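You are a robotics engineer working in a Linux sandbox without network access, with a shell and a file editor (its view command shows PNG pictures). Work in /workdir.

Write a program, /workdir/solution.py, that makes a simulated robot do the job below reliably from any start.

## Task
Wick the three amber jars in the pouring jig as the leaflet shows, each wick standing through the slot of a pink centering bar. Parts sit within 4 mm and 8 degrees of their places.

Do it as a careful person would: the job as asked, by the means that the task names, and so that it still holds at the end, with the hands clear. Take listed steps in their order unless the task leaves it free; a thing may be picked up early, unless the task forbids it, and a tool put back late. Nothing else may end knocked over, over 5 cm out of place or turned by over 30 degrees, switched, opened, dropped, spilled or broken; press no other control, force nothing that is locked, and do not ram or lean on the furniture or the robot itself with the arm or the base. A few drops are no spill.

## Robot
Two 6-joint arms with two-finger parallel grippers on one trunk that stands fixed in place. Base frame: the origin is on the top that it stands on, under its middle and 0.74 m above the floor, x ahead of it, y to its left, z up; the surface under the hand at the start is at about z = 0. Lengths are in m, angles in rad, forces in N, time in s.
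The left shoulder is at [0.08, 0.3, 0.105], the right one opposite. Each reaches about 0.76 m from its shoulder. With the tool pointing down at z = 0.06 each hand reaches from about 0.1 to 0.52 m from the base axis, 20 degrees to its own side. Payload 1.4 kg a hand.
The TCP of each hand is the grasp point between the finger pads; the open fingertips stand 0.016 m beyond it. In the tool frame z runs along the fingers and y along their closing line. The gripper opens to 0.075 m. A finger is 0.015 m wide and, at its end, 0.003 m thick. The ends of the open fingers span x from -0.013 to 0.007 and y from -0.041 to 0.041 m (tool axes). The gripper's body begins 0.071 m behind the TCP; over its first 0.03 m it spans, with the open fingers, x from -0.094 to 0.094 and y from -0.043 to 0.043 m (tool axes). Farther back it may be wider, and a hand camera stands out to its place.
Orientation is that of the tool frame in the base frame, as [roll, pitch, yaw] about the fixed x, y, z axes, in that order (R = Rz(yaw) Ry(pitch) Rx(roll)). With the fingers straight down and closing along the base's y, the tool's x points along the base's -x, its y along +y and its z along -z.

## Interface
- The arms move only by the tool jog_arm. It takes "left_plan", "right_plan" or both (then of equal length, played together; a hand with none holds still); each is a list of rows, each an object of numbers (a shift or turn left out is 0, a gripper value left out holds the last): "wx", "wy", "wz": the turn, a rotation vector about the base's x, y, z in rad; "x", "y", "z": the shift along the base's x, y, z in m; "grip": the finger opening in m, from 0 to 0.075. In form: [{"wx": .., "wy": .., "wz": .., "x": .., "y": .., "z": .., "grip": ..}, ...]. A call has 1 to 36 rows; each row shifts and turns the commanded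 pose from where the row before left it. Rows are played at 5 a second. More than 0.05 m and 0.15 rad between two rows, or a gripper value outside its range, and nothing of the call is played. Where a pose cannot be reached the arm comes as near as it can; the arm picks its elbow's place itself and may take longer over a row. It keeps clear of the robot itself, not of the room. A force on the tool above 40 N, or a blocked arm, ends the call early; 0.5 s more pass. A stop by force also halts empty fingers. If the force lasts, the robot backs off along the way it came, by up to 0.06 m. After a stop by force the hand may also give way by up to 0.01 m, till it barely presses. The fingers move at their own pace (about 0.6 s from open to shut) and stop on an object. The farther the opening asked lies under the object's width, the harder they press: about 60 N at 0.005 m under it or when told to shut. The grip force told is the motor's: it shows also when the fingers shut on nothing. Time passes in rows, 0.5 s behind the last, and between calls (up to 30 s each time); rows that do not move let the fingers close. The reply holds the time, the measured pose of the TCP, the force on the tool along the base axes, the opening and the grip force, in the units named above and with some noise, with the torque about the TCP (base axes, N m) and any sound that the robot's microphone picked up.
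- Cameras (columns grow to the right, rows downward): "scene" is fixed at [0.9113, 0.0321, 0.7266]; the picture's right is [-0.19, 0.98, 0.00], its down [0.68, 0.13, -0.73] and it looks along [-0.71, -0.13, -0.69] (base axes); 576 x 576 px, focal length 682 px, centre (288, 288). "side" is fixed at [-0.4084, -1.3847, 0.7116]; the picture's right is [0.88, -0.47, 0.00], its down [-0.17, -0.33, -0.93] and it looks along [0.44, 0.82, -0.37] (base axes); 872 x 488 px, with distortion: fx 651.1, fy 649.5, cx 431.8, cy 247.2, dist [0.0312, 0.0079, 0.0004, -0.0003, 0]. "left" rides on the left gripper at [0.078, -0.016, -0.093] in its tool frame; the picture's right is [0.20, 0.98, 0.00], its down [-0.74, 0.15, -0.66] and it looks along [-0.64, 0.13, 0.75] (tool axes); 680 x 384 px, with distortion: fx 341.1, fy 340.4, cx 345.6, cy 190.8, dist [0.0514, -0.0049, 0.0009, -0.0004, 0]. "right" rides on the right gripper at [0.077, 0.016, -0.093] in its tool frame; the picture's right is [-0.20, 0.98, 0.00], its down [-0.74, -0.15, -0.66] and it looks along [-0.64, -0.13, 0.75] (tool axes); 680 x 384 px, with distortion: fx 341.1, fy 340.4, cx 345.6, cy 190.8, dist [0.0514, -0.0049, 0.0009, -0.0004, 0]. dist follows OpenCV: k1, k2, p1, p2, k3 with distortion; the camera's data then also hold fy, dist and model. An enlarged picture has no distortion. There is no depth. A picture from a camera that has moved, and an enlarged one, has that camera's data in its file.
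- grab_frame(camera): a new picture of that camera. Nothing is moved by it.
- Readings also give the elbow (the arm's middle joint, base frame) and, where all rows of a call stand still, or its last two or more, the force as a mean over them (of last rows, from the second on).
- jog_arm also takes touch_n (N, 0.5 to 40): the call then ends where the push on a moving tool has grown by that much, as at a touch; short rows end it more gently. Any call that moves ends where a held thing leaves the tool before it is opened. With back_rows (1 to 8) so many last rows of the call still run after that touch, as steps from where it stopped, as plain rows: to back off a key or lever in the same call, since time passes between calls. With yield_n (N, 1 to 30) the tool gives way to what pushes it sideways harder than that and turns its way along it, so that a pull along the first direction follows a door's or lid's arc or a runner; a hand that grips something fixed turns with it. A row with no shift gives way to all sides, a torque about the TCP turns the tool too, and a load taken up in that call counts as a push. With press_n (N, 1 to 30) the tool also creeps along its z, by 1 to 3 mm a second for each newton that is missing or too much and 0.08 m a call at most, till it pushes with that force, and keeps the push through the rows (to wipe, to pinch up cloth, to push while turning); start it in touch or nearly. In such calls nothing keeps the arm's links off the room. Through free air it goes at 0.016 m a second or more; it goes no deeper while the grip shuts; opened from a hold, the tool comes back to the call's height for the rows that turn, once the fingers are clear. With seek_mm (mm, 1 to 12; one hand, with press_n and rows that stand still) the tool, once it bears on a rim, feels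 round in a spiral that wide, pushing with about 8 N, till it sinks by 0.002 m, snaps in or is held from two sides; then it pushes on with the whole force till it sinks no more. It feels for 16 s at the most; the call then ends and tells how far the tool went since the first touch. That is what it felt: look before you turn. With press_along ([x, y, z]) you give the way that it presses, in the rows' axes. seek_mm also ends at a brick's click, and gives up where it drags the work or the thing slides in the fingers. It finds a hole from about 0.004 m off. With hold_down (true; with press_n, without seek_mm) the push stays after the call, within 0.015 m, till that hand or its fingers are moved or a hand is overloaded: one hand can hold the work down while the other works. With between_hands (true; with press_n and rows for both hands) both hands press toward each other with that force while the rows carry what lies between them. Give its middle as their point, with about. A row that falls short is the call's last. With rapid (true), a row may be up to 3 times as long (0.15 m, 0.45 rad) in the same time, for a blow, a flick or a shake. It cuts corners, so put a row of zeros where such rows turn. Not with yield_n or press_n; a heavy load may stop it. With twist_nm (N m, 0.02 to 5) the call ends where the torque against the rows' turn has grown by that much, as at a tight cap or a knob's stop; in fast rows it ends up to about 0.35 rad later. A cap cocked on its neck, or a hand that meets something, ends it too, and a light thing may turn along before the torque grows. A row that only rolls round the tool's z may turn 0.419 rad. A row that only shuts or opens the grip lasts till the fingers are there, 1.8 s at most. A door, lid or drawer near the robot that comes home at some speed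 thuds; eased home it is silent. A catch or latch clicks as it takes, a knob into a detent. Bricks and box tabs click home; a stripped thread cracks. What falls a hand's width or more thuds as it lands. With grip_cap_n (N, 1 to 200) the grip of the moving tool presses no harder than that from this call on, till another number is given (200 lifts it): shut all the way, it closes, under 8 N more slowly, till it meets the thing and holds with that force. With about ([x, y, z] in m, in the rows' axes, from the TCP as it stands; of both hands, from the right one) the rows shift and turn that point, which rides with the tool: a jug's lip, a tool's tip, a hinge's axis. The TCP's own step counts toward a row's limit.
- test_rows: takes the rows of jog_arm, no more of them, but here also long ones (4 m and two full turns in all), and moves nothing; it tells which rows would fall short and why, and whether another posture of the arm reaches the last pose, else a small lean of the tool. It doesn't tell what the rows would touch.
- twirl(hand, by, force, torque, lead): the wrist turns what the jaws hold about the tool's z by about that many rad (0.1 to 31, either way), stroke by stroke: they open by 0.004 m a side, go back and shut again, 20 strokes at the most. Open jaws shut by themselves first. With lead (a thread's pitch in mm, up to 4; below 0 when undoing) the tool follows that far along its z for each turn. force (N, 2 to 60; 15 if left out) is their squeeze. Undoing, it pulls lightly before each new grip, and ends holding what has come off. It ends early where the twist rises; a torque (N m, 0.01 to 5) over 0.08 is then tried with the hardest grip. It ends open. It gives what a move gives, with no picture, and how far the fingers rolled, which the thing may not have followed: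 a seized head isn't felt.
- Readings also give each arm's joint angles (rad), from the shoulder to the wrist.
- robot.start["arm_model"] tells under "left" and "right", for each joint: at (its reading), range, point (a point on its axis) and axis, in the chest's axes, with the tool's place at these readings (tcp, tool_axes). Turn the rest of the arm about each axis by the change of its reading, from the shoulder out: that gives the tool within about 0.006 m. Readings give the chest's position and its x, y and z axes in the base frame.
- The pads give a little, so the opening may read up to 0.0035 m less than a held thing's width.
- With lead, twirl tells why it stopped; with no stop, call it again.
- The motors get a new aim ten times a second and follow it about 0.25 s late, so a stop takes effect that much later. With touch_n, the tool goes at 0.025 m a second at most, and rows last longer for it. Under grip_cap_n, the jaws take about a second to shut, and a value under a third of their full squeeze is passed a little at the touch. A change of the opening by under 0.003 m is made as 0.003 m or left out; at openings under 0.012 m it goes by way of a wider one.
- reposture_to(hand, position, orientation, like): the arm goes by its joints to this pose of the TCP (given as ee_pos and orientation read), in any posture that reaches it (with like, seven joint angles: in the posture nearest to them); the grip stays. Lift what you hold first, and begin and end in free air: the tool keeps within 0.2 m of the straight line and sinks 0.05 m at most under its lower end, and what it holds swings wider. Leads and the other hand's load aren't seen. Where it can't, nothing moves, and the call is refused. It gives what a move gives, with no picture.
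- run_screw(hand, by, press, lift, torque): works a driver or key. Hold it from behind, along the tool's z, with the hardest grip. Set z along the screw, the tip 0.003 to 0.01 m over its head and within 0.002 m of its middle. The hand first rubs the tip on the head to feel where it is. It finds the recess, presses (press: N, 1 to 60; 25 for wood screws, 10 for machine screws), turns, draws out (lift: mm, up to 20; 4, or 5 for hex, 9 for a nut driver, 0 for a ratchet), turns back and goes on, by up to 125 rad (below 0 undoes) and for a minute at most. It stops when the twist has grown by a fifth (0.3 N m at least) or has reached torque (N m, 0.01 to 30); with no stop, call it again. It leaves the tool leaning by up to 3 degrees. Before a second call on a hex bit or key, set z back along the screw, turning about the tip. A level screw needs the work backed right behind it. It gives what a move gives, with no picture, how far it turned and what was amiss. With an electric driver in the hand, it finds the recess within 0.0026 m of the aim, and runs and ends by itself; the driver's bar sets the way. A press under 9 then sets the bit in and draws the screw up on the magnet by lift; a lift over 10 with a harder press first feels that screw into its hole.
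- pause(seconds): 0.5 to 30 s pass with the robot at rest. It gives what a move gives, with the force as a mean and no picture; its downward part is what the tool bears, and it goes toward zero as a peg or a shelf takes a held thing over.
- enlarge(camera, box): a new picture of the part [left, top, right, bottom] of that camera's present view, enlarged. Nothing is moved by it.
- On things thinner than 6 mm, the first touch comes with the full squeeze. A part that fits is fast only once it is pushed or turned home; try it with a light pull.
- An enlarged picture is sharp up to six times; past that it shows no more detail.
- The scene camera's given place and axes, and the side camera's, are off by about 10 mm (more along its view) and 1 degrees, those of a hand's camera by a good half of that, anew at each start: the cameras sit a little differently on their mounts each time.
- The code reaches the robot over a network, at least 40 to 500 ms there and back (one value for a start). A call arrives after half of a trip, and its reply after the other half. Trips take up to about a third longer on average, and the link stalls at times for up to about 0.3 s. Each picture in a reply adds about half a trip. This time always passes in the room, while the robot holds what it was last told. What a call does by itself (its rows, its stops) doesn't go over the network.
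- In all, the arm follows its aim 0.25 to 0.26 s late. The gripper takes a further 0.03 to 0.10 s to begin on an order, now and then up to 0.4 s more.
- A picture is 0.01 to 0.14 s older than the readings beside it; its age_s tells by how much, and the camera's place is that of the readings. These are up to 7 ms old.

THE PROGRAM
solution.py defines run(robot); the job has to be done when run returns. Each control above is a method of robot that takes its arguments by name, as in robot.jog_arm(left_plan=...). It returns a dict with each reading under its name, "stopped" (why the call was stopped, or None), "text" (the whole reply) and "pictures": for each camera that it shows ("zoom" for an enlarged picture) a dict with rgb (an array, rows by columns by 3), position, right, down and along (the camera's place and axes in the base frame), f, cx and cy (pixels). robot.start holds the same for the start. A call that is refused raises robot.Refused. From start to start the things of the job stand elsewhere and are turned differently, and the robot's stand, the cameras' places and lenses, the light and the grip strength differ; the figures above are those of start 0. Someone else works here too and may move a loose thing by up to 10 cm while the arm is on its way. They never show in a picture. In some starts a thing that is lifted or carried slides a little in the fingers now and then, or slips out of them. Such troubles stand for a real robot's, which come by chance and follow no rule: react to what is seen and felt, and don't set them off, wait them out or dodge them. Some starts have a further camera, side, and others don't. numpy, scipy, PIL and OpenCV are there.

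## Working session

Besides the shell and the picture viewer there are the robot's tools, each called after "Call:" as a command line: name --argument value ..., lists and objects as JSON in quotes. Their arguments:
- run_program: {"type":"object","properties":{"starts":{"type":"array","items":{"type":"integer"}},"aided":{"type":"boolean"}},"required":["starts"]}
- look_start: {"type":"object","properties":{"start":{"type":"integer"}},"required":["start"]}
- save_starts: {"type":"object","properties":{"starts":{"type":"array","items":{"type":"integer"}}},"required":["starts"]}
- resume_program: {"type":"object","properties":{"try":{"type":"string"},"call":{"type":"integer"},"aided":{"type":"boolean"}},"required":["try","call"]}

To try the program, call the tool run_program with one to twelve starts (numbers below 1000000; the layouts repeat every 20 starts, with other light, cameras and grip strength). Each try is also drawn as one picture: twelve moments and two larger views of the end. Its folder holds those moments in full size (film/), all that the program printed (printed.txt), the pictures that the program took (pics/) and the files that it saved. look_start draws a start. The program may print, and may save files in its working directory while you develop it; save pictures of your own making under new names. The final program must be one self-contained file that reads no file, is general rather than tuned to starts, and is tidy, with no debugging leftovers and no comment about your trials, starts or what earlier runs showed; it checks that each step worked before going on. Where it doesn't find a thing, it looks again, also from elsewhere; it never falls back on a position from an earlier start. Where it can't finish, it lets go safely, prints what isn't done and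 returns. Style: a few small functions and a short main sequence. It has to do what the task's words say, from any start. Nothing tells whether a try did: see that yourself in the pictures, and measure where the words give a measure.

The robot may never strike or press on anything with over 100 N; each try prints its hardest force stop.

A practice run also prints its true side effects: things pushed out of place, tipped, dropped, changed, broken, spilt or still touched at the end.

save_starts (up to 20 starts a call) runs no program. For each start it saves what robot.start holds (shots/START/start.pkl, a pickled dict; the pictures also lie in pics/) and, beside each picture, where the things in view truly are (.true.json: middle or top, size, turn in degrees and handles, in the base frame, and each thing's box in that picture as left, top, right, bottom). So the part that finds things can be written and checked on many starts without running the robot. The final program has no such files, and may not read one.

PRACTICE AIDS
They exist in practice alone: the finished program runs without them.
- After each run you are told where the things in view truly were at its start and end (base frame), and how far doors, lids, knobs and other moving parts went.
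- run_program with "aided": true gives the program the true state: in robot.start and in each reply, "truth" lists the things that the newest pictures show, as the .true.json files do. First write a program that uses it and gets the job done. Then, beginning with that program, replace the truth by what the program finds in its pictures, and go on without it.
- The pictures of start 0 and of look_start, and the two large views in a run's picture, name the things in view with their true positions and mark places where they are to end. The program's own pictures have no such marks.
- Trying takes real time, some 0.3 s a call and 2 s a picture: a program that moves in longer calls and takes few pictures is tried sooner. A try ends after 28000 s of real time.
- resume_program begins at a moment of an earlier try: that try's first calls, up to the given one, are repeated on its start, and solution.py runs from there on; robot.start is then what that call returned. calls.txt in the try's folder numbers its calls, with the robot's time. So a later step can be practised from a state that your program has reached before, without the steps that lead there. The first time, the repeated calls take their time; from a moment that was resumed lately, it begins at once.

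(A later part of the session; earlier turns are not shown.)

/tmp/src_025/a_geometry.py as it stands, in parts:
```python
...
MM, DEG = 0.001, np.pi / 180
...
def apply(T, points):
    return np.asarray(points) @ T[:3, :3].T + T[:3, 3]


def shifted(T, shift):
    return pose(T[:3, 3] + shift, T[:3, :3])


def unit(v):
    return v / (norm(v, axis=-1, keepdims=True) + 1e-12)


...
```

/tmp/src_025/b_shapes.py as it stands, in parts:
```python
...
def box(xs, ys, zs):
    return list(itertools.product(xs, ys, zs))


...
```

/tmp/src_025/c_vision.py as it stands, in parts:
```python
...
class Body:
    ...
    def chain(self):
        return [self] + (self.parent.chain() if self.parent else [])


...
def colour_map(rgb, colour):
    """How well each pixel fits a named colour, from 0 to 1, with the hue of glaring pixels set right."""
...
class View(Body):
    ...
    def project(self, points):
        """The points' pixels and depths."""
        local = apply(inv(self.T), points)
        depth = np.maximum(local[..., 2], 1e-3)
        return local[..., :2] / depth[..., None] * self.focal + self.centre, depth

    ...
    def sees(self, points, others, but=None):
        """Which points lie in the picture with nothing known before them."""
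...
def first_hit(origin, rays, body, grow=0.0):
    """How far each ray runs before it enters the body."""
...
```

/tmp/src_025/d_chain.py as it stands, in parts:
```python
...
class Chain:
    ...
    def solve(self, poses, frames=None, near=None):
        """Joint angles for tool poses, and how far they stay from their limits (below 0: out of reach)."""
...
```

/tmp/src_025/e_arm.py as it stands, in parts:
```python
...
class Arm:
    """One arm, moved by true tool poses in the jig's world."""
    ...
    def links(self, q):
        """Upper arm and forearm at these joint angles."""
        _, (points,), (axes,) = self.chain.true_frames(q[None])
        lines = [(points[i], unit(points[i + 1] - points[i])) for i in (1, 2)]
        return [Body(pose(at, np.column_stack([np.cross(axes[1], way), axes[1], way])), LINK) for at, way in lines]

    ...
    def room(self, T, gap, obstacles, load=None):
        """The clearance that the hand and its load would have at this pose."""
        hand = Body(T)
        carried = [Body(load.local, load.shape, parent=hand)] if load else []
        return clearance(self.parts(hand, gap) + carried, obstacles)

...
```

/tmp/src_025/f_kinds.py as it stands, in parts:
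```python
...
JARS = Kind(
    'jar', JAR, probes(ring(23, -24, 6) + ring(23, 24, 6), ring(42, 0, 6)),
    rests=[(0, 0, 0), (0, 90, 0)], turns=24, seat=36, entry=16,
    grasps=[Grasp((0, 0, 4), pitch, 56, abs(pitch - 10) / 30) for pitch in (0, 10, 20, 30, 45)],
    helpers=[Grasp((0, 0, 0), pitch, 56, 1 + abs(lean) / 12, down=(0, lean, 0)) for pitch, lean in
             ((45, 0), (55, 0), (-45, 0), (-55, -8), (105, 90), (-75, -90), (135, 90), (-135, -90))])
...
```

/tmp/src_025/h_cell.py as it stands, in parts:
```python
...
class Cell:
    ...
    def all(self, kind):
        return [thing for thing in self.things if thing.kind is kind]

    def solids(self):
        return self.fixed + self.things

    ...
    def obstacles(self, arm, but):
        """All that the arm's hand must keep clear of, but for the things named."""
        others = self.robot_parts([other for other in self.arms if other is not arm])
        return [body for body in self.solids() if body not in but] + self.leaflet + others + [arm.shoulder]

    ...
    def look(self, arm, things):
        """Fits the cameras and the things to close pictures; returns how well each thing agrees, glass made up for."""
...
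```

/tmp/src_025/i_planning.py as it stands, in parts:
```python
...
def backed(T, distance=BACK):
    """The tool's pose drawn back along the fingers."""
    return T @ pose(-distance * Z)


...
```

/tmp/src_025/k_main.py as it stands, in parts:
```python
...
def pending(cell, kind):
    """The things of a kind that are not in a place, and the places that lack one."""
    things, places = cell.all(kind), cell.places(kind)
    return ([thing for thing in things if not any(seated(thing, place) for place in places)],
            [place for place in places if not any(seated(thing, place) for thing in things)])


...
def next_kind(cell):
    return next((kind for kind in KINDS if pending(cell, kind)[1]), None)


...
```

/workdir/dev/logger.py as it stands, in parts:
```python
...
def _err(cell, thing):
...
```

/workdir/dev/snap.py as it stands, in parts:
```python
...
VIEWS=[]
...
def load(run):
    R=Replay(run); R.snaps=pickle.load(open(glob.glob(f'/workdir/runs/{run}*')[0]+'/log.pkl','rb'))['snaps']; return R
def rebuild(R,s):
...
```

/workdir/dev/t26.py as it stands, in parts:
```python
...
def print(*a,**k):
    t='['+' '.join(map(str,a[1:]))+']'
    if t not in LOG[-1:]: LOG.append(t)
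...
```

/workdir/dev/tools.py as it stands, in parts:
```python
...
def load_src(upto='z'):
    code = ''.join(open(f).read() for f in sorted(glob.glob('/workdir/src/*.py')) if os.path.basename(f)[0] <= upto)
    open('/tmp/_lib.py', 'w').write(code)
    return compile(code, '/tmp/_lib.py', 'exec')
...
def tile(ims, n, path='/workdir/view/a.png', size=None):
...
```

View /workdir/runs/027_start203/film.png

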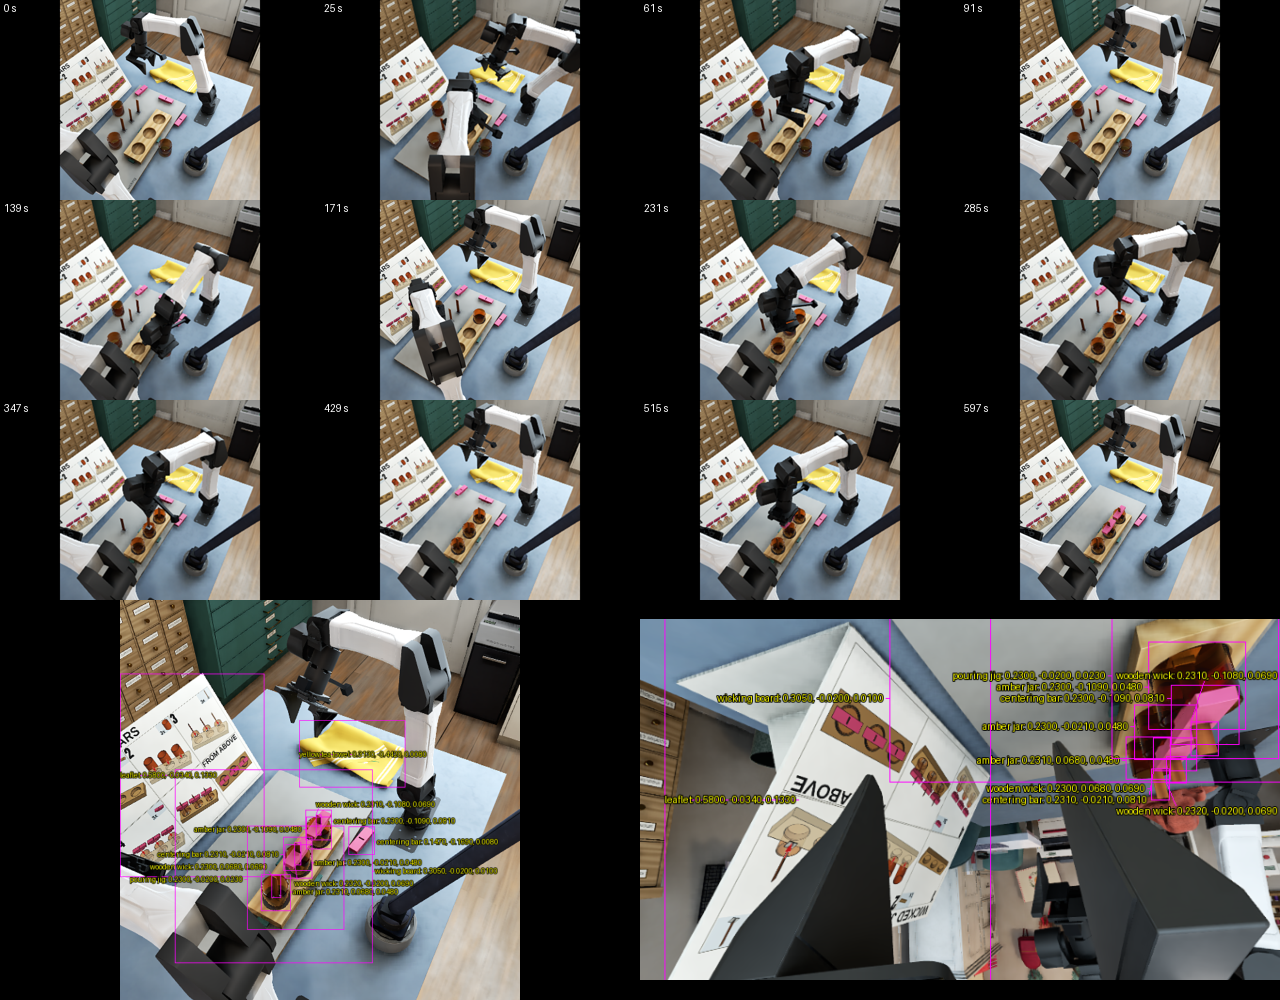

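```bash
cd /workdir && cat dev/t16.py | head -40; cat > dev/t40.py <<'EOF'
from snap import *
R=load(sys.argv[1]); s=[s for s in R.snaps if s['n']<=int(sys.argv[2])][-1]; c,arm,things=rebuild(R,s)
Arm.may_go=lambda arm,T,n: True
for t in c.things: print(t.kind.name,(t.T[:3,3]*1000).round(),t.level)
kind=next_kind(c); things,places=pending(c,kind); th=things[0]
print(apply(inv(c.jig.T),apply(th.T,np.array(box((-38,38),(-12,12),(8,)))*MM))*1000)
for a in c.arms:
  print(a.side,a.shoulder.T[:3,3])
  res=[]
  for gi,g in enumerate(kind.grasps+kind.helpers):
    for take in g.takes:
      for turn in kind.turns:
        T=th.T@turn@take.T
        if T[2,2]>-0.3: continue
        ways=np.array([T,backed(T),shifted(T,.02*Z)]); q,m=a.chain.solve(ways)
        if m.min()<2*DEG: continue
        ob=c.obstacles(a,[th]); r0=a.room(T,take.gap,[]); r=min(a.room(W,take.gap,ob+a.links(q[0])[:1]) for W in ways)
        rs=[min(a.room(W,take.gap,[o]) for W in ways) for o in ob+a.links(q[0])[:1]]
        res.append((r,gi,take.cost,take.gap,r0,int(np.argmin(rs)),np.degrees(m.min()), norm(apply(T,-.12*Z)[:2]-a.chain.points[0,:2])))
  for r in sorted(res)[::-1][:8]: print(np.array(r)*[1000,1,1,1000,1000,1,1,1000])
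EOF
cd dev && OMP_NUM_THREADS=1 python3 t40.py 027_start203 600; python3 - <<'EOF'
import pickle
L=pickle.load(open('/workdir/runs/027_start203/log.pkl','rb'))
print([(i,e[0]) for i,e in enumerate(L['log']) if i>530])
for i,e in enumerate(L['log']):
    if e[0]=='test_rows' and i>470: print(i,e[2]['text'][:150])
EOF
```

```text
"""Plans through whole layouts from the truth, without pictures."""
from tools import *
exec(load_src('k'))
import time
def things_of(c,tr):
    out=[]
    for t in tr:
        k={'jar':JARS,'wick':WICKS,'bar':BARS}.get(NAMES.get(t['name']))
        if not k: continue
        p=np.array(t['centre']); R=rot(Z*t['yaw']*DEG)
        if t['tilt']>80: R=R@rot(X*np.pi/2)
        elif t['tilt']>3:
            ar=np.array(ring(.05,0)); h=c.ground(p+ar); d=unit((h.max()-h)@ar); R=rot(np.cross(Z,d)*t['tilt']*DEG)@R
        out.append(Thing(k,pose(p,R),t['tilt']<3 or t['tilt']>80))
    return out
def make(n):
    class R:
        start=pickle.load(open(f'../shots/{n}/start.pkl','rb')); calls=0
        @classmethod
        def test_rows(s,**k): s.calls+=1; return dict(text='ok')
    c=Cell(R); tr=truth(n); j=[t for t in tr if t['name']=='pouring jig'][0]['centre']
    c.jig=Body(pose([j[0],j[1],.012],rot([0,0,-np.pi/2])),JIG); c.board,c.leaflet=Body(c.jig.T,BOARD),[Body(c.jig.T,LEAFLET)]; c.fixed+=[c.jig,c.board]
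    for a in c.arms:
        a.q=a.chain.solve(c.station(a))[0][0]; a.renew()
    c.things=things_of(c,tr); return c
if __name__=='__main__':
  for n in map(int,sys.argv[1:]):
    c=make(n); o=[]; t0=time.time()
    for kind in KINDS:
        for _ in range(5):
            places = [place for place in c.places(kind) if all(misfit(thing, place) > 0.8 for thing in c.all(kind))]
            things = [thing for thing in c.all(kind) if all(misfit(thing, place) > 0.8 for place in c.places(kind))]
            if not things: break
            try: m=plan(c,kind,things,places)
            except Trouble as e: o.append(str(e)); break
            kind2=m.thing.kind; gs=kind2.grasps+kind2.helpers
            o.append('%s%s%s g%d %.1f'%(m.arm.side[0].upper(),kind.name[0],'' if m.entry else '*RELAY',gs.index(m.grasp),m.cost))
            m.thing.local=m.goal if m.entry else kind2.resting(kind2.settled(m.goal[:3,:3]),m.goal[:3,3],c.ground)
    print(n,'%.0fs'%(time.time()-t0),c.robot.calls,' | '.join(o),flush=True)
jar [230.  14.  48.] True
jar [230. 102.  48.] True
jar [231. -73.  48.] True
wick [231. -73.  69.] True
wick [230.  15.  69.] True
wick [229. 103.  69.] True
bar [231.  14.  81.] True
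bar [ 149. -135.    7.] True
bar [232. -74.  81.] True
[[188.36 -75.52   3.42]
 [185.52 -99.35   3.97]
 [112.9  -66.56   2.43]
 [110.06 -90.38   2.99]]
left [0.04 0.33 0.  ]
[  0.9   14.    10.46  49.32   1.42   2.    11.71 405.08]
[  0.57  14.     6.46  46.2    1.82   2.     4.3  410.3 ]
[  0.37  12.     6.    33.     5.47   2.    27.21 424.08]
[  0.28   5.     3.46  46.2    1.53   2.    20.69 412.27]
[ -0.05  14.    10.41  39.3   -0.05   0.     8.83 406.59]
[ -0.05  14.    11.96  40.32   2.41   2.    11.71 405.08]
[ -0.23  12.    10.49  39.36   3.75   2.    31.15 420.33]
[ -0.25  12.    11.96  40.32   0.91   2.    33.   419.39]
right [ 0.06 -0.27  0.  ]
[  0.59  11.     6.46  46.2    1.83   2.    26.02 204.33]
[  0.56  11.    10.46  49.32   1.53   2.    27.09 199.  ]
[  0.52   1.     4.13  46.2    1.77   2.    19.48 202.54]
[  0.03  11.    11.96  40.32   2.38   2.    24.57 209.93]
[ -0.03  11.    10.41  39.3   -0.03   0.    26.34 201.72]
[ -0.26   1.     8.08  39.3   -0.07  20.    19.67 199.9 ]
[ -0.39  11.    11.96  40.32   2.48   2.    27.09 199.  ]
[ -0.4   11.     7.96  37.2    2.82   2.    26.02 204.33]
[(531, 'jog_arm'), (532, 'jog_arm'), (533, 'jog_arm'), (534, 'jog_arm'), (535, 'jog_arm'), (536, 'jog_arm'), (537, 'jog_arm'), (538, 'enlarge'), (539, 'enlarge'), (540, 'enlarge'), (541, 'jog_arm'), (542, 'jog_arm'), (543, 'grab_frame')]
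```

```bash
cd /workdir && awk '{print $1,$2,$4}' runs/026_start207/calls.txt | awk '{if($3!=p){printf "\n%s %s %s", $1,$2,$3; n=1} else {printf "."}; p=$3}' | tail -75 | tr '\n' '|'; echo; ls runs/026_start207/pics | grep png | tail -60 | tr '\n' ' '
```

```text
118 226.3 enlarge..|121 228.1 jog_arm.......|129 238.8 grab_frame|130 239.2 enlarge..|133 241.1 jog_arm....|138 245.0 enlarge..|141 247.0 jog_arm............|154 259.4 enlarge..|157 262.5 jog_arm..........|168 279.2 grab_frame|169 285.5 jog_arm|170 285.7 grab_frame.|172 286.4 enlarge..|175 288.5 jog_arm|176 288.7 enlarge..|179 290.6 jog_arm........|188 304.6 grab_frame|189 305.1 enlarge..|192 307.1 jog_arm...|196 310.3 enlarge..|199 312.3 jog_arm...........|211 324.8 enlarge..|214 331.7 jog_arm.|216 333.2 grab_frame|217 336.4 jog_arm.|219 344.6 grab_frame.|221 345.5 enlarge..|224 347.6 jog_arm|225 347.8 enlarge..|228 349.8 jog_arm........|237 361.5 grab_frame|238 361.9 enlarge..|241 364.4 jog_arm..|244 366.5 enlarge..|247 368.6 jog_arm...................|267 387.9 enlarge..|270 396.7 jog_arm.|272 398.5 grab_frame|273 401.2 jog_arm.|275 408.5 grab_frame.|277 409.3 enlarge..|280 411.5 jog_arm|281 411.7 enlarge..|284 413.6 jog_arm.......|292 423.8 grab_frame|293 424.3 enlarge..|296 426.5 jog_arm|297 426.7 enlarge..|300 428.8 jog_arm...................|320 448.5 enlarge..|323 449.7 grab_frame.|325 458.2 jog_arm.|327 460.0 grab_frame.|329 460.9 enlarge..|332 468.9 jog_arm.|334 475.2 grab_frame.|336 475.9 enlarge..|339 477.1 grab_frame.|341 483.9 jog_arm.|343 485.6 grab_frame.|345 486.6 enlarge..|348 494.0 jog_arm.|350 501.6 grab_frame.|352 502.3 enlarge..|355 504.5 jog_arm|356 504.7 enlarge..|359 506.7 jog_arm.......|367 517.2 grab_frame|368 517.8 enlarge..|371 519.9 jog_arm|372 520.1 enlarge..|375 522.5 jog_arm...................|395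 541.8 enlarge..|398 550.8 jog_arm..|401 553.9 grab_frame
297_zoom.png 298_zoom.png 299_zoom.png 302_left.png 306_right.png 307_scene.png 308_zoom.png 309_zoom.png 310_zoom.png 312_zoom.png 313_zoom.png 314_zoom.png 323_right.png 324_zoom.png 325_zoom.png 326_zoom.png 328_zoom.png 329_zoom.png 330_zoom.png 352_zoom.png 353_zoom.png 354_zoom.png 355_left.png 356_right.png 360_right.png 361_scene.png 362_zoom.png 363_zoom.png 364_zoom.png 367_right.png 368_scene.png 369_zoom.png 370_zoom.png 371_zoom.png 372_left.png 373_right.png 376_right.png 377_scene.png 378_zoom.png 379_zoom.png 380_zoom.png 383_left.png 384_scene.png 385_zoom.png 386_zoom.png 387_zoom.png 389_zoom.png 390_zoom.png 391_zoom.png 400_left.png 401_zoom.png 402_zoom.png 403_zoom.png 405_zoom.png 406_zoom.png 407_zoom.png 429_zoom.png 430_zoom.png 431_zoom.png 435_left.png 
```

```bash
cd /workdir/dev && cat > pics.py <<'EOF'
"""pics.py RUN n...: tiles the pictures with these numbers"""
from tools import *
d=glob.glob(f'/workdir/runs/{sys.argv[1]}*')[0]; ims=[]
for n in sys.argv[2:]:
    f=glob.glob(f'{d}/pics/{int(n):03d}_*.png')[0]; im=cv2.imread(f); cv2.putText(im,os.path.basename(f),(10,30),0,1,(255,255,0),2); ims.append(im)
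tile(ims,3,size=(560,380))
EOF
python3 pics.py 026_start207 352 353 354 369 370 371 429 430 431
```

```text
(no output)
```

View /workdir/view/a.png

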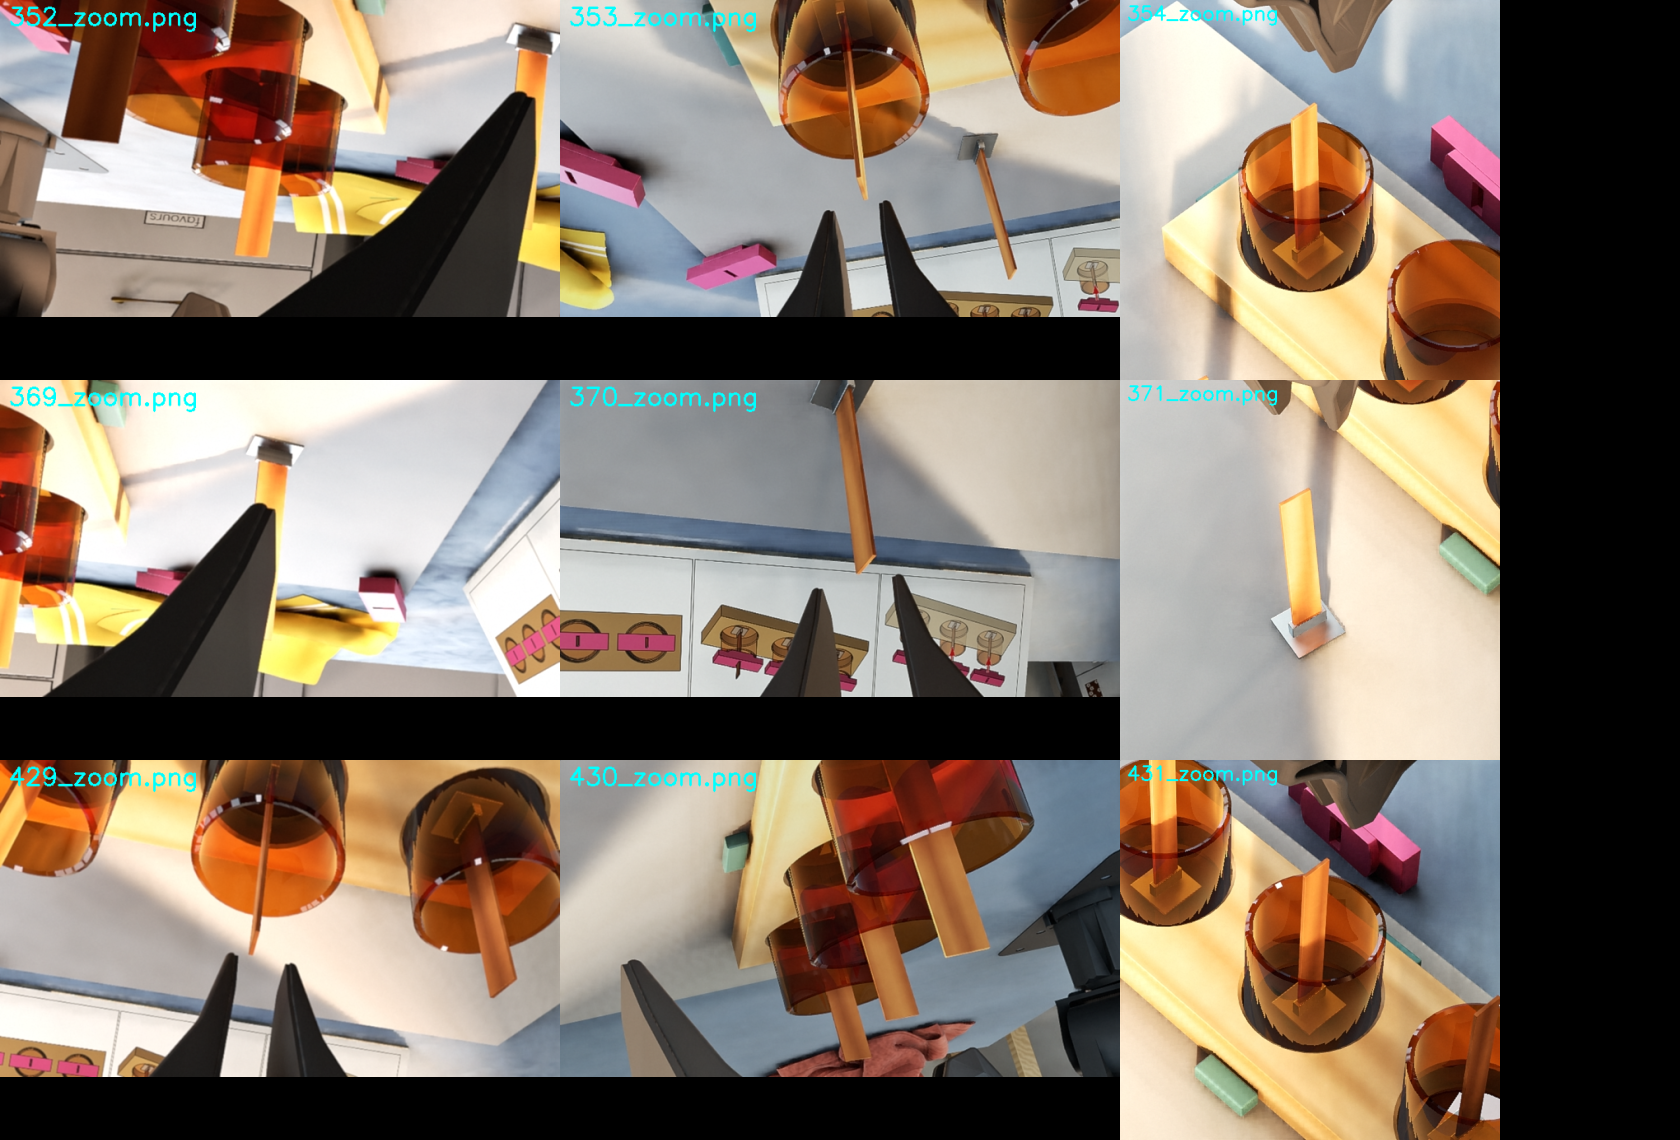

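```bash
cd /workdir && grep "look\|PLAN\|FIND\|TROUBLE" runs/027_start207/dbg.txt | sed 's/hand \[[^]]*\]//; s/ d\[[^]]*\]//g; s/held\[[^]]*\]/held/g' | cut -c1-150 | sed -n 18,60p; cat dev/refind.py dev/looks.py
```

```text
#133   look  | jar 0.75 err(0.0 -1.2 0.9 t1/0 z42)
#145   look  | jar 0.87 err(0.3 0.2 1.1 t2/1 z78) held
#153   look  | jar 0.81 err(0.4 -0.4 1.1 t0/1 z72) held
#167   look  | jar 1.04 err(0.2 -0.2 0.1 t0/0 z48)
#173 PLAN left wick [398.  58.  58.] -> [282. 110.  69.]  g1 cost 1.1
#177   look  | wick 0.65 err(-0.1 -0.2 -0.0 y2 t0/0 z58)
#183   look  | wick 0.65 err(-0.1 0.5 0.1 y1 t0/0 z58)
#195   look  | wick 0.65 err(-0.5 -0.2 0.4 y1 t1/1 z138) held | jar 1.04 err(-0.7 -0.2 -0.1 t0/0 z48)
#200   look  | wick 0.64 err(-0.2 0.3 0.0 y1 t0/0 z134) held | jar 1.02 err(-0.6 -0.1 -0.1 t0/0 z48)
#224   look  | wick 0.64 err(-0.3 -0.4 -0.1 y1 t0/0 z69)
#230 PLAN right wick [399. -62.  58.] -> [284. -66.  69.]  g2 cost 1.5
#234   look  | wick 0.78 err(-0.1 -0.5 -0.0 y-1 t0/0 z58)
#238   look  | wick 0.80 err(-0.1 -0.5 -0.1 y-1 t0/0 z58)
#250   look  | wick 0.34 err(0.3 -0.5 -0.2 y-0 t1/1 z137) held | jar 0.89 err(0.2 -0.1 -0.1 t1/0 z48)
#256   look  | wick 0.37 err(0.1 0.2 -0.1 y-0 t0/0 z134) held | jar 0.88 err(0.2 -0.1 -0.1 t1/0 z48)
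#279   look  | wick 0.43 err(-0.3 -0.1 -0.2 y-0 t0/0 z69)
#285 PLAN left wick [398.  -2.  58.] -> [283.  22.  69.]  g2 cost 1.6
#289   look  | wick 0.68 err(0.2 -0.1 0.2 y0 t0/0 z58)
#295   look  | wick 0.68 err(0.3 0.3 0.3 y0 t0/0 z58)
#307   look  | wick 0.67 err(-0.4 -0.3 -0.5 y1 t0/0 z137) held | jar 0.94 err(-0.4 -0.3 -0.0 t0/0 z48)
#312   look  | wick 0.65 err(0.2 0.1 0.3 y1 t0/0 z134) held | jar 0.97 err(-0.4 -0.3 -0.1 t0/0 z48)
#335   look  | wick 0.66 err(0.0 -0.2 -0.1 y1 t1/0 z69)
#342 PLAN right bar [ 481. -207.   20.] -> [284. -66.  81.]  g4 cost 2.9
#347   look  | bar 0.79 err(0.0 -0.3 0.2 y0 t0/0 z20)
#351   look  | bar 0.78 err(0.1 -0.6 0.2 y-0 t0/0 z20)
#364   look  | bar 0.56 err(-0.2 0.6 0.1 y-0 t0/0 z134) held | jar 0.93 err(0.1 -0.1 0.0 t0/0 z48) | wick 0.31 err(-0.1 0.2 -0.1 y-0 t0/0 z69)
#369   look  | bar 0.54 err(1.0 0.1 0.2 y-0 t0/0 z132) held | jar 0.93 err(0.1 -0.2 0.1 t0/0 z48) | wick 0.29 err(-0.0 0.2 -0.1 y-0 t0/0 z69)
#395   look  | bar 0.68 err(-0.5 -0.2 0.1 y0 t0/0 z81)
#401 PLAN right bar [ 343. -241.   16.] -> [283.  22.  81.]  g6 cost 3.0
#405   look  | bar 0.78 err(-0.4 -0.7 -0.5 y0 t19/19 z16)
#409   look  | bar 0.79 err(-0.2 -0.6 -0.5 y0 t19/19 z16)
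#421   look  | bar 0.63 err(-0.6 -0.3 -0.0 y0 t1/1 z135) held | jar 0.87 err(-0.5 -0.3 0.1 t0/0 z48) | wick 0.62 err(-0.3 -0.5 -0.1 y1 t0/0 z69)
#426   look  | bar 0.63 err(-0.0 -0.4 0.1 y0 t0/0 z132) held | jar 0.87 err(-0.5 -0.2 0.1 t0/0 z48) | wick 0.63 err(-0.3 -0.6 -0.1 y1 t0/0 z69)
#453   look  | bar 0.79 err(-0.3 0.4 -0.0 y0 t0/0 z81)
#547 PLAN left bar [195. -42.  12.] -> [386. 223.  26.] relay g45 cost 5.0
#551   look  | bar 0.74 err(-0.5 -0.7 -0.5 y-0 t90/90 z12)
#553   look  | bar 0.75 err(-0.2 -0.6 0.0 y-0 t90/90 z12)
#565   look  | bar 0.75 err(-0.8 -0.8 0.2 y-0 t38/38 z40) held
#569   look  | bar 0.78 err(0.1 -0.9 0.3 y-0 t38/38 z34) held
#578   look  | bar 0.88 err(0.1 -0.4 0.2 y-0 t0/0 z20)
#584 PLAN left bar [383. 227.  20.] -> [282. 110.  81.]  g4 cost 2.0
#588   look  | bar 0.91 err(0.2 -0.4 0.2 y-0 t0/0 z20)
#592   look  | bar 0.90 err(0.2 -0.4 0.2 y-0 t0/0 z20)
"""refind.py RUN [N..]: runs today's finder on the views of each search of a run."""
from snap import *
import snap, time
snap.ECHO=False
SH={k:v for k,v in globals().items() if isinstance(v,Shape)}|dict(FINGERS)
def views_of(R,s):
    out=[]; 
    for n,T,bl in s['views']:
        (name,p),=R.log[n][2]['pictures'].items()
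        v=View(dict(p,rgb=cv2.imread(R.files[n])[:,:,::-1]),T,None,[Body(B,SH[k]) for k,B in bl]); v.n=n; out.append(v)
    return out
def state(R,s):
    c,_,_=rebuild(R,s); c.doubted=list(s['doubted']); vs=views_of(R,s); seen={}
    for v in vs: c.balanced(v,c.greys[R.log[v.n][1]['camera']])
    for v in sorted(vs,key=lambda v:v.n):
        for t in R.log[v.n][2].get('truth') or []: seen[t['name'],tuple(t['centre'])]=t
    c.robot.truth=list(seen.values())
    if not c.robot.truth: c.robot.truth=None
    return c,vs
def near(c,s,vs): return len(vs)<9 and bool(c.doubted)
def missing_truth(c):
    j=c._jig; W=np.array([[0,1,0,j[0]],[-1,0,0,j[1]],[0,0,1,0.012],[0,0,0,1.]])@inv(c.jig.T)
    return [(t,apply(inv(W),np.array(t['centre']))) for t in c.robot.truth or [] if t['name'] in NAMES and all(norm(apply(W,x.T[:3,3])-t['centre'])>0.012 or x.kind.name!=NAMES[t['name']] for x in c.things)]
if __name__=='__main__':
  for run in sys.argv[1:]:
    run,*ns=run.split(':'); R=load(run)
    for s in R.snaps:
        if s['what']!='find' or ns and str(s['n']) not in ns: continue
        c,vs=state(R,s); known=list(c.things); t0=time.time()
        if len(known)==9: continue
        want=' '.join('%s(z%d t%d)'%(NAMES[t['name']],t['centre'][2]*1000,t['tilt']) for t,_ in missing_truth(c)) if known else ''
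        spots=SPOTS[norm(SPOTS[:,None,:2]-np.array(c.doubted)[-3:,:2],axis=2).min(1)<0.13] if near(c,s,vs) else SPOTS
        find_all(c,vs,spots)
        new=[t for t in c.things if t not in known]; errs=[t.kind.name+' '+snap._err(c,t) for t in new]
        bad=lambda e:'FAR' in e or 'unseen' in e or max(abs(float(x)) for x in e.split('(')[1].split()[:3])>3
        print(run[2:],s['n'],'%dv %.0fs'%(len(vs),time.time()-t0),want,'->',len(c.things),*(errs if known else [e for e in errs if bad(e)]),'MISSING '*(len(c.things)<9),flush=True)
"""looks.py RUN..: re-runs every look and fix of runs with today's code; error statistics against the truth."""
from snap import *
import snap, time, re, collections
snap.ECHO=False; os.chdir('/tmp')
if os.environ.get('NOWB'): snap.Cell.balanced=lambda s,v,g:v
st=collections.defaultdict(list); t0=time.time(); fails=[]
for run in sys.argv[1:]:
    R=load(run)
    for s in R.snaps:
        if s['what']=='find': continue
        c,arm,things=rebuild(R,s)
        if s['what']=='refresh':
            v=c.view(arm); ok=c.fix(arm,v,arm.q); st['fix'].append([ok]*4); fails+=[] if ok else ['%s:%d'%(run[-2:],s['n'])]; continue
        sc=c.look(arm,things)
        for t,q in zip(things,sc):
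            e=snap._err(c,t); m=re.match(r'err\((\S+) (\S+) (\S+)',e)
            if m:
                d=np.array([float(x) for x in m.groups()]); st[t.kind.name+('-held' if t.parent else '')].append([norm(d[:2]),abs(d[2]),q,norm(d)>2.5])
for k,v in sorted(st.items()):
    v=np.array(v,float); print('%-10s n%d'%(k,len(v)),'ok %d'%v[:,0].sum() if k=='fix' else 'xy mean %.2f p95 %.2f  z mean %.2f p95 %.2f  score mean %.2f p5 %.2f  bad %d'%(v[:,0].mean(),np.percentile(v[:,0],95),v[:,1].mean(),np.percentile(v[:,1],95),v[:,2].mean(),np.percentile(v[:,2],5),v[:,3].sum()))
print('%.0f s'%(time.time()-t0),'unfixed',*fails)
```

```bash
cd /workdir/dev && export OMP_NUM_THREADS=1 && python3 snap.py 027_start207 250 279 369 | cut -c1-200
```

```text
#250   look hand [-0.0 0.0 -0.0|-0.0 0.0 0.0] | wick 0.34 err(0.3 -0.5 -0.2 y-0 t1/1 z137) held[-0.9 0.2 -0.9|0.1 -0.1 -0.1] | jar 0.89 err(0.2 -0.1 -0.1 t1/0 z48) d[0.0 -0.0 -0.3|0.3 -0.5 0.0]
#279   look hand [-0.4 -0.3 0.1|0.0 0.0 0.1] | wick 0.43 err(-0.3 -0.1 -0.2 y-0 t0/0 z69) d[-0.7 -0.4 -0.2|-0.1 -0.2 0.0]
#369   look hand [-0.0 -0.0 0.0|-0.0 0.0 0.0] | bar 0.54 err(1.0 0.1 0.2 y-0 t0/0 z132) held[-1.1 0.2 2.6|0.1 -0.3 0.2] | jar 0.93 err(0.1 -0.2 0.1 t0/0 z48) d[-0.0 -0.1 0.0|0.2 -0.2 0.0] | wick 0.29 
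```

View /workdir/view/a.png

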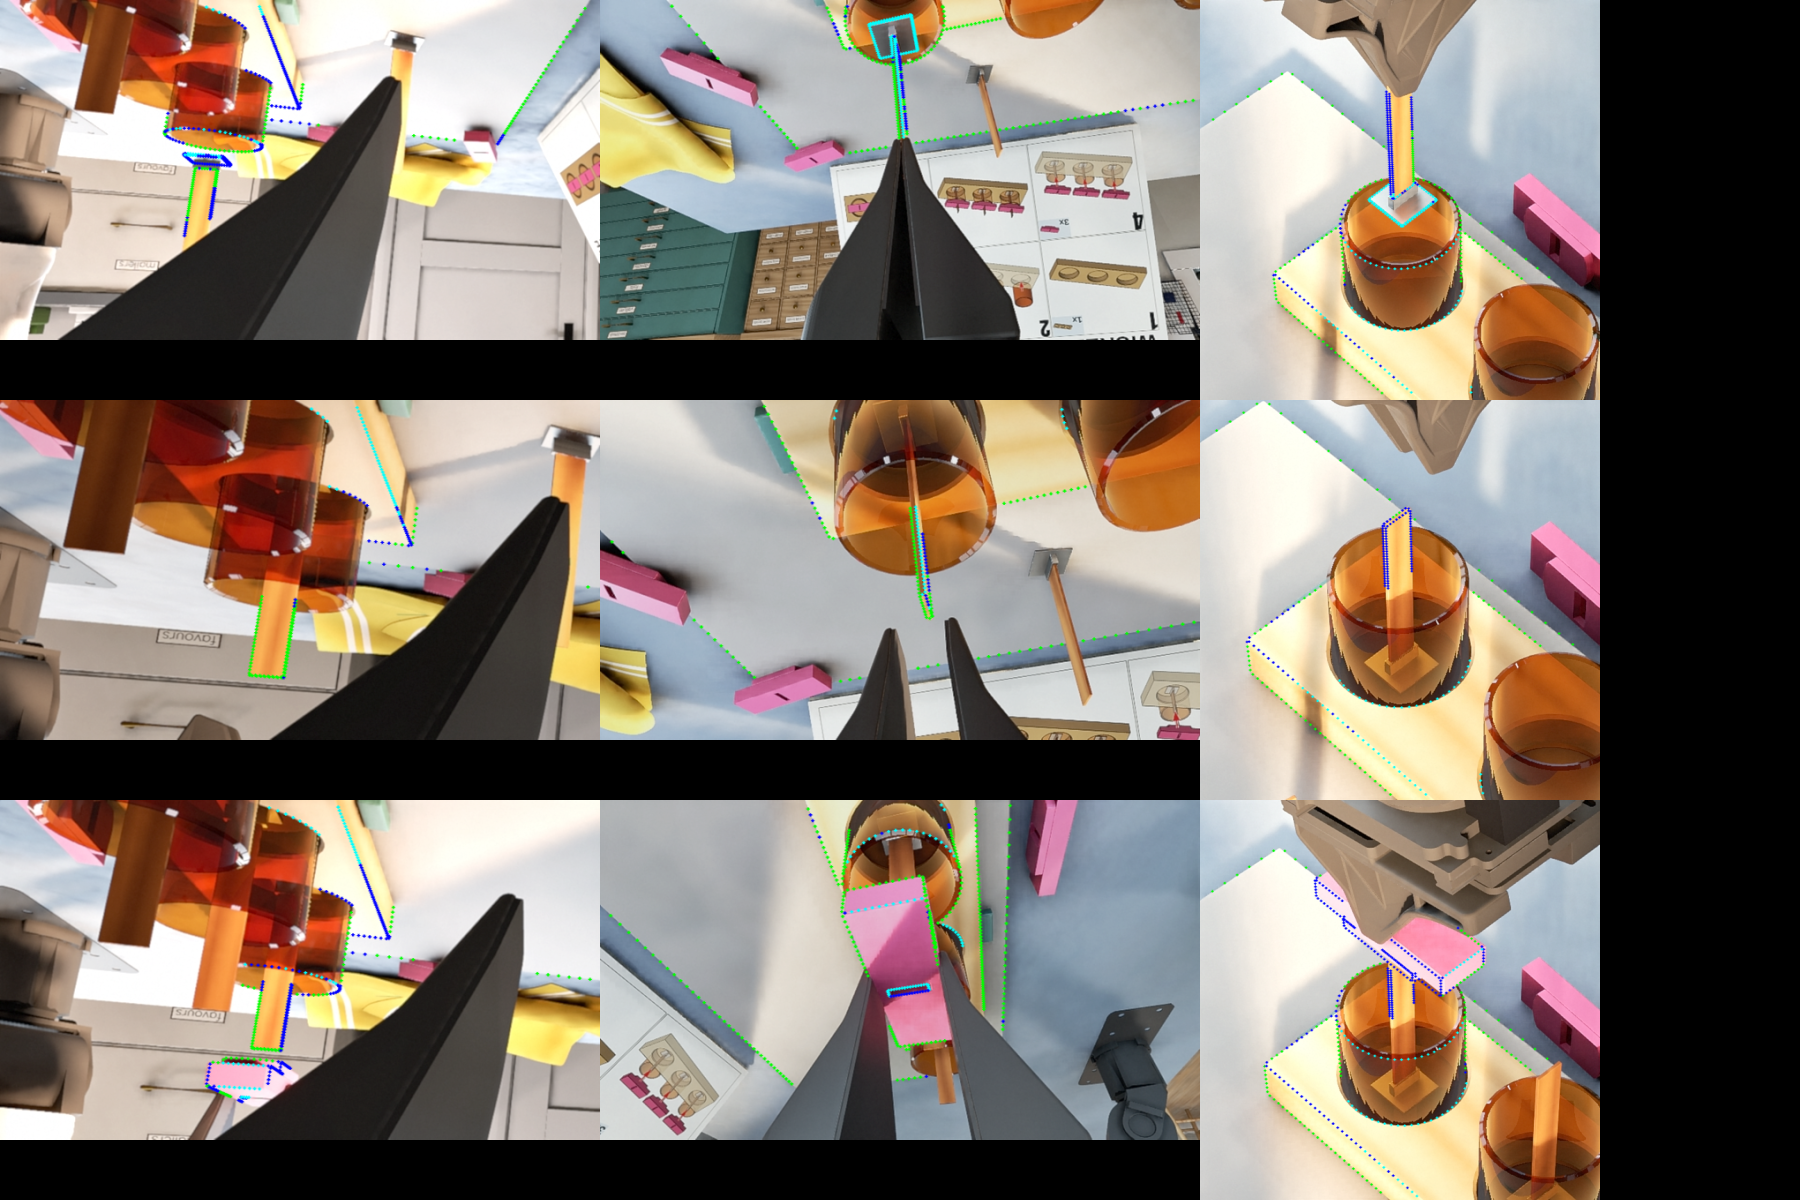

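```bash
cd /workdir/dev && export OMP_NUM_THREADS=1 && ls ../runs | grep -c . && du -sh ../runs && df -h /workdir | tail -1 && cat > t41.py <<'EOF'
"""collects pixel colours of wicks/bars/jig at fitted poses"""
from snap import *
import snap
snap.ECHO=False; os.chdir('/tmp')
out={}
PTS={'wick':np.array(box((-1.2,1.2),(-3,0,3),range(-30,44,4)))*MM,'bar':np.array(box(range(-33,34,6),(-8,8),(8.3,))+box(range(-33,34,6),(-12.3,12.3),(2,)))*MM,
 'jig':np.array(box((44,-44,128,-128),(0,34,-34),(22.3,))+box(range(-120,121,20),(42.3,-42.3),(11,)))*MM}
for run in sys.argv[2:]:
    R=load(run)
    for s in R.snaps:
        if s['what']!='look': continue
        c,arm,things=rebuild(R,s)
        if all(t.kind is JARS for t in things): continue
        sc=c.look(arm,things)
        for t,q in list(zip(things,sc))+[(c.jig,1)]:
            name='jig' if t is c.jig else t.kind.name
            if name=='jar' or (t is not c.jig and ('FAR' in snap._err(c,t))): continue
            for v in VIEWS:
                p=apply(t.T,PTS[name]); ok=v.sees(p,c.solids(),t); eye=v.T[:3,3]
                ok&=first_hit(eye,unit(p-eye),t)>norm(p-eye,axis=1)-0.0001
                if name=='wick' and abs(unit(t.T[:3,3]-eye)@t.T[:3,0])<0.3: continue
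                if ok.sum()<4: continue
                px=v.project(p[ok])[0].round().astype(int); raw=v.image[px[:,1],px[:,0]]
                out.setdefault(name,[]).append((run,s['n'],q,raw,np.ones(3)*v.white))
pickle.dump(out,open(sys.argv[1],'wb'))
EOF
R=$(ls ../runs | grep -E "^02[1-57]_" | tr '\n' ' '); set -- $R; echo $#; A=$(echo $R | cut -d' ' -f1-21); B=$(echo $R | cut -d' ' -f22-); (timeout 560 python3 t41.py /tmp/pxA.pkl $A & timeout 560 python3 t41.py /tmp/pxB.pkl $B; wait); ls -la /tmp/px?.pkl
```

```text
110
7.9G	../runs
/dev/vda        252G  9.6G   72G  12% /
42
-rw-r--r-- 1 agent agent 537117 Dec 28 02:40 /tmp/pxA.pkl
-rw-r--r-- 1 agent agent 646460 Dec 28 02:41 /tmp/pxB.pkl
```

```bash
cd /workdir/dev && export OMP_NUM_THREADS=1 && cat > t42.py <<'EOF'
from tools import *
exec(load_src('c'))
D={}
for f in ('/tmp/pxA.pkl','/tmp/pxB.pkl'):
    for k,v in pickle.load(open(f,'rb')).items(): D.setdefault(k,[]).extend(v)
def rgb(e): return np.minimum(e[3]/e[4],1).astype(np.float32)[None]
for k,col in (('wick','wick'),('bar','pink'),('jig','wood'),('jig','wick')):
    m=np.array([colour_map(rgb(e),col).mean() for e in D[k]]); print(k,col,len(m),'mean %.2f'%m.mean(),'<.3: %.3f <.5: %.3f  >.3: %.3f'%((m<.3).mean(),(m<.5).mean(),(m>.3).mean()))
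if len(sys.argv)>1:
  ims=[]
  for k in ('wick','bar','jig'):
    for clip in (0,1):
        im=np.full((400,600,3),60,np.uint8)
        for e in D[k]:
            r=rgb(e); h,s,v=cv2.cvtColor(r,cv2.COLOR_RGB2HSV)[0].T; h=(h+90)%360-90; sel=(e[3].max(1)>=240)==clip
            for hh,ss,c in zip(h[sel][::2],s[sel][::2],r[0][sel][::2]): cv2.circle(im,(int((hh+70)*4),int(399-ss*399)),1,tuple(int(x*255) for x in c[::-1]),-1)
        for hh in range(-60,80,10): cv2.line(im,((hh+70)*4,0),((hh+70)*4,399),(110,110,110)); cv2.putText(im,str(hh),((hh+70)*4,12),0,.35,(255,255,255))
        for ss in range(1,10): cv2.line(im,(0,400-ss*40),(599,400-ss*40),(110,110,110))
        ims.append(im)
  tile(ims,2)
EOF
python3 t42.py 1
```

```text
wick wick 1716 mean 0.98 <.3: 0.008 <.5: 0.008  >.3: 0.992
bar pink 2560 mean 0.78 <.3: 0.080 <.5: 0.210  >.3: 0.918
jig wood 2741 mean 0.90 <.3: 0.001 <.5: 0.005  >.3: 0.999
jig wick 2741 mean 0.21 <.3: 0.771 <.5: 0.939  >.3: 0.229
```

View /workdir/view/a.png

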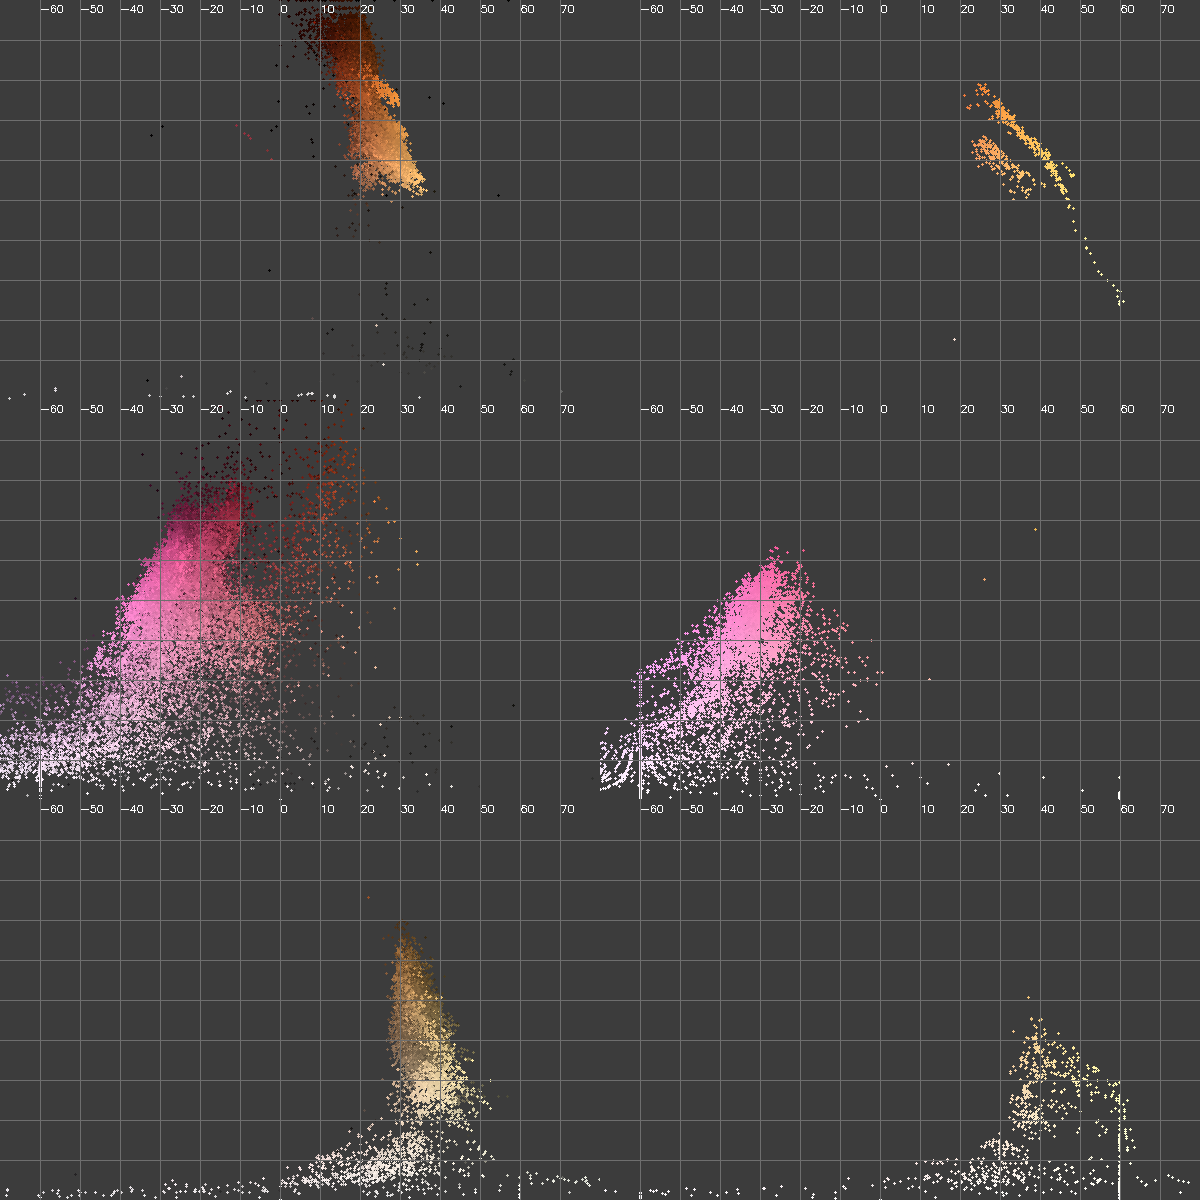

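```bash
cd /workdir/dev && export OMP_NUM_THREADS=1 && cat slips.py moved.py; for r in 018 021 022 023 025 027; do grep -h "TROUBLE" ../runs/${r}_*/dbg.txt; done | sort | uniq -c | sort -rn
```

```text
"""Real slips in runs: where the hand was, and how the thing came to lie."""
from tools import *
for d in sorted(sum((glob.glob('/workdir/runs/%s*'%a) for a in sys.argv[1:]),[])):
    if not os.path.exists(d+'/log.pkl') or not os.path.exists(d+'/dbg.txt'): continue
    log=pickle.load(open(d+'/log.pkl','rb'))['log']; L=open(d+'/dbg.txt').read().split('\n')
    for i,l in enumerate(L):
        if 'slipped' not in l or any('CHAOS' in x for x in L[i-3:i]): continue
        kind=l.split()[2]; n=int([x for x in L[i:] if x.startswith('#')][0].split()[0][1:]); n=max(k for k in range(n) if log[k][0]=='jog_arm' and (log[k][2]['stopped'] or k<n-6))
        side=list(log[n][1])[0][:-5]; p=np.array(log[n][2][side+'_ee_pos']); ts={}
        for e in log[n:n+14]:
            for t in e[2].get('truth') or []:
                if NAMES.get(t['name'])==kind: ts[np.linalg.norm(np.array(t['centre'])[:2]-p[:2])]=t
        t=ts[min(ts)] if ts else None
        print(d[-11:],kind,'#%d'%n,len(log[n][1][side+'_plan']),'rows; hand',(p*1000).round(),'->',t and (t['centre'],t['tilt']),(log[n][2]['stopped'] or '')[:40])
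"""moved.py RUN..: when things other than the parts truly moved."""
from tools import *
for d in sorted(sum([glob.glob('/workdir/runs/%s*'%a) for a in sys.argv[1:]],[])):
    if not os.path.exists(d+'/log.pkl'): continue
    log=pickle.load(open(d+'/log.pkl','rb'))['log']; last={}
    for n,e in enumerate(log):
        if not isinstance(e[2],dict) or not e[2].get('pictures'): continue
        for t in e[2].get('truth') or []:
            if t['name'] in NAMES: continue
            c=np.array(t['centre'])
            if t['name'] in last and np.abs(c-last[t['name']][1]).max()>0.0015: print(d[-12:],t['name'],'#%d-%d'%(last[t['name']][0],n),last[t['name']][1]*1000,'->',c*1000)
            last[t['name']]=n,c
     16 TROUBLE no bar can be taken where it lies
      9 TROUBLE the left arm finds no free way
      6 TROUBLE a jar is not where it was
      6 TROUBLE a bar has been moved
      5 TROUBLE a jar has been moved
      4 TROUBLE the fingers did not get a bar
      4 TROUBLE a wick has been moved
      4 TROUBLE a jar slipped out of the fingers
      3 TROUBLE the fingers did not get a wick
      3 TROUBLE a bar is not where it was
      2 TROUBLE the wick does not sit in the fingers as it was gripped
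      1 TROUBLE the right arm was stopped on its way
      1 TROUBLE the right arm cannot reach its aim
      1 TROUBLE the left arm cannot reach its aim
      1 TROUBLE a wick is not where it was
      1 TROUBLE a wick is not to be seen
      1 TROUBLE a bar slipped out of the fingers
```

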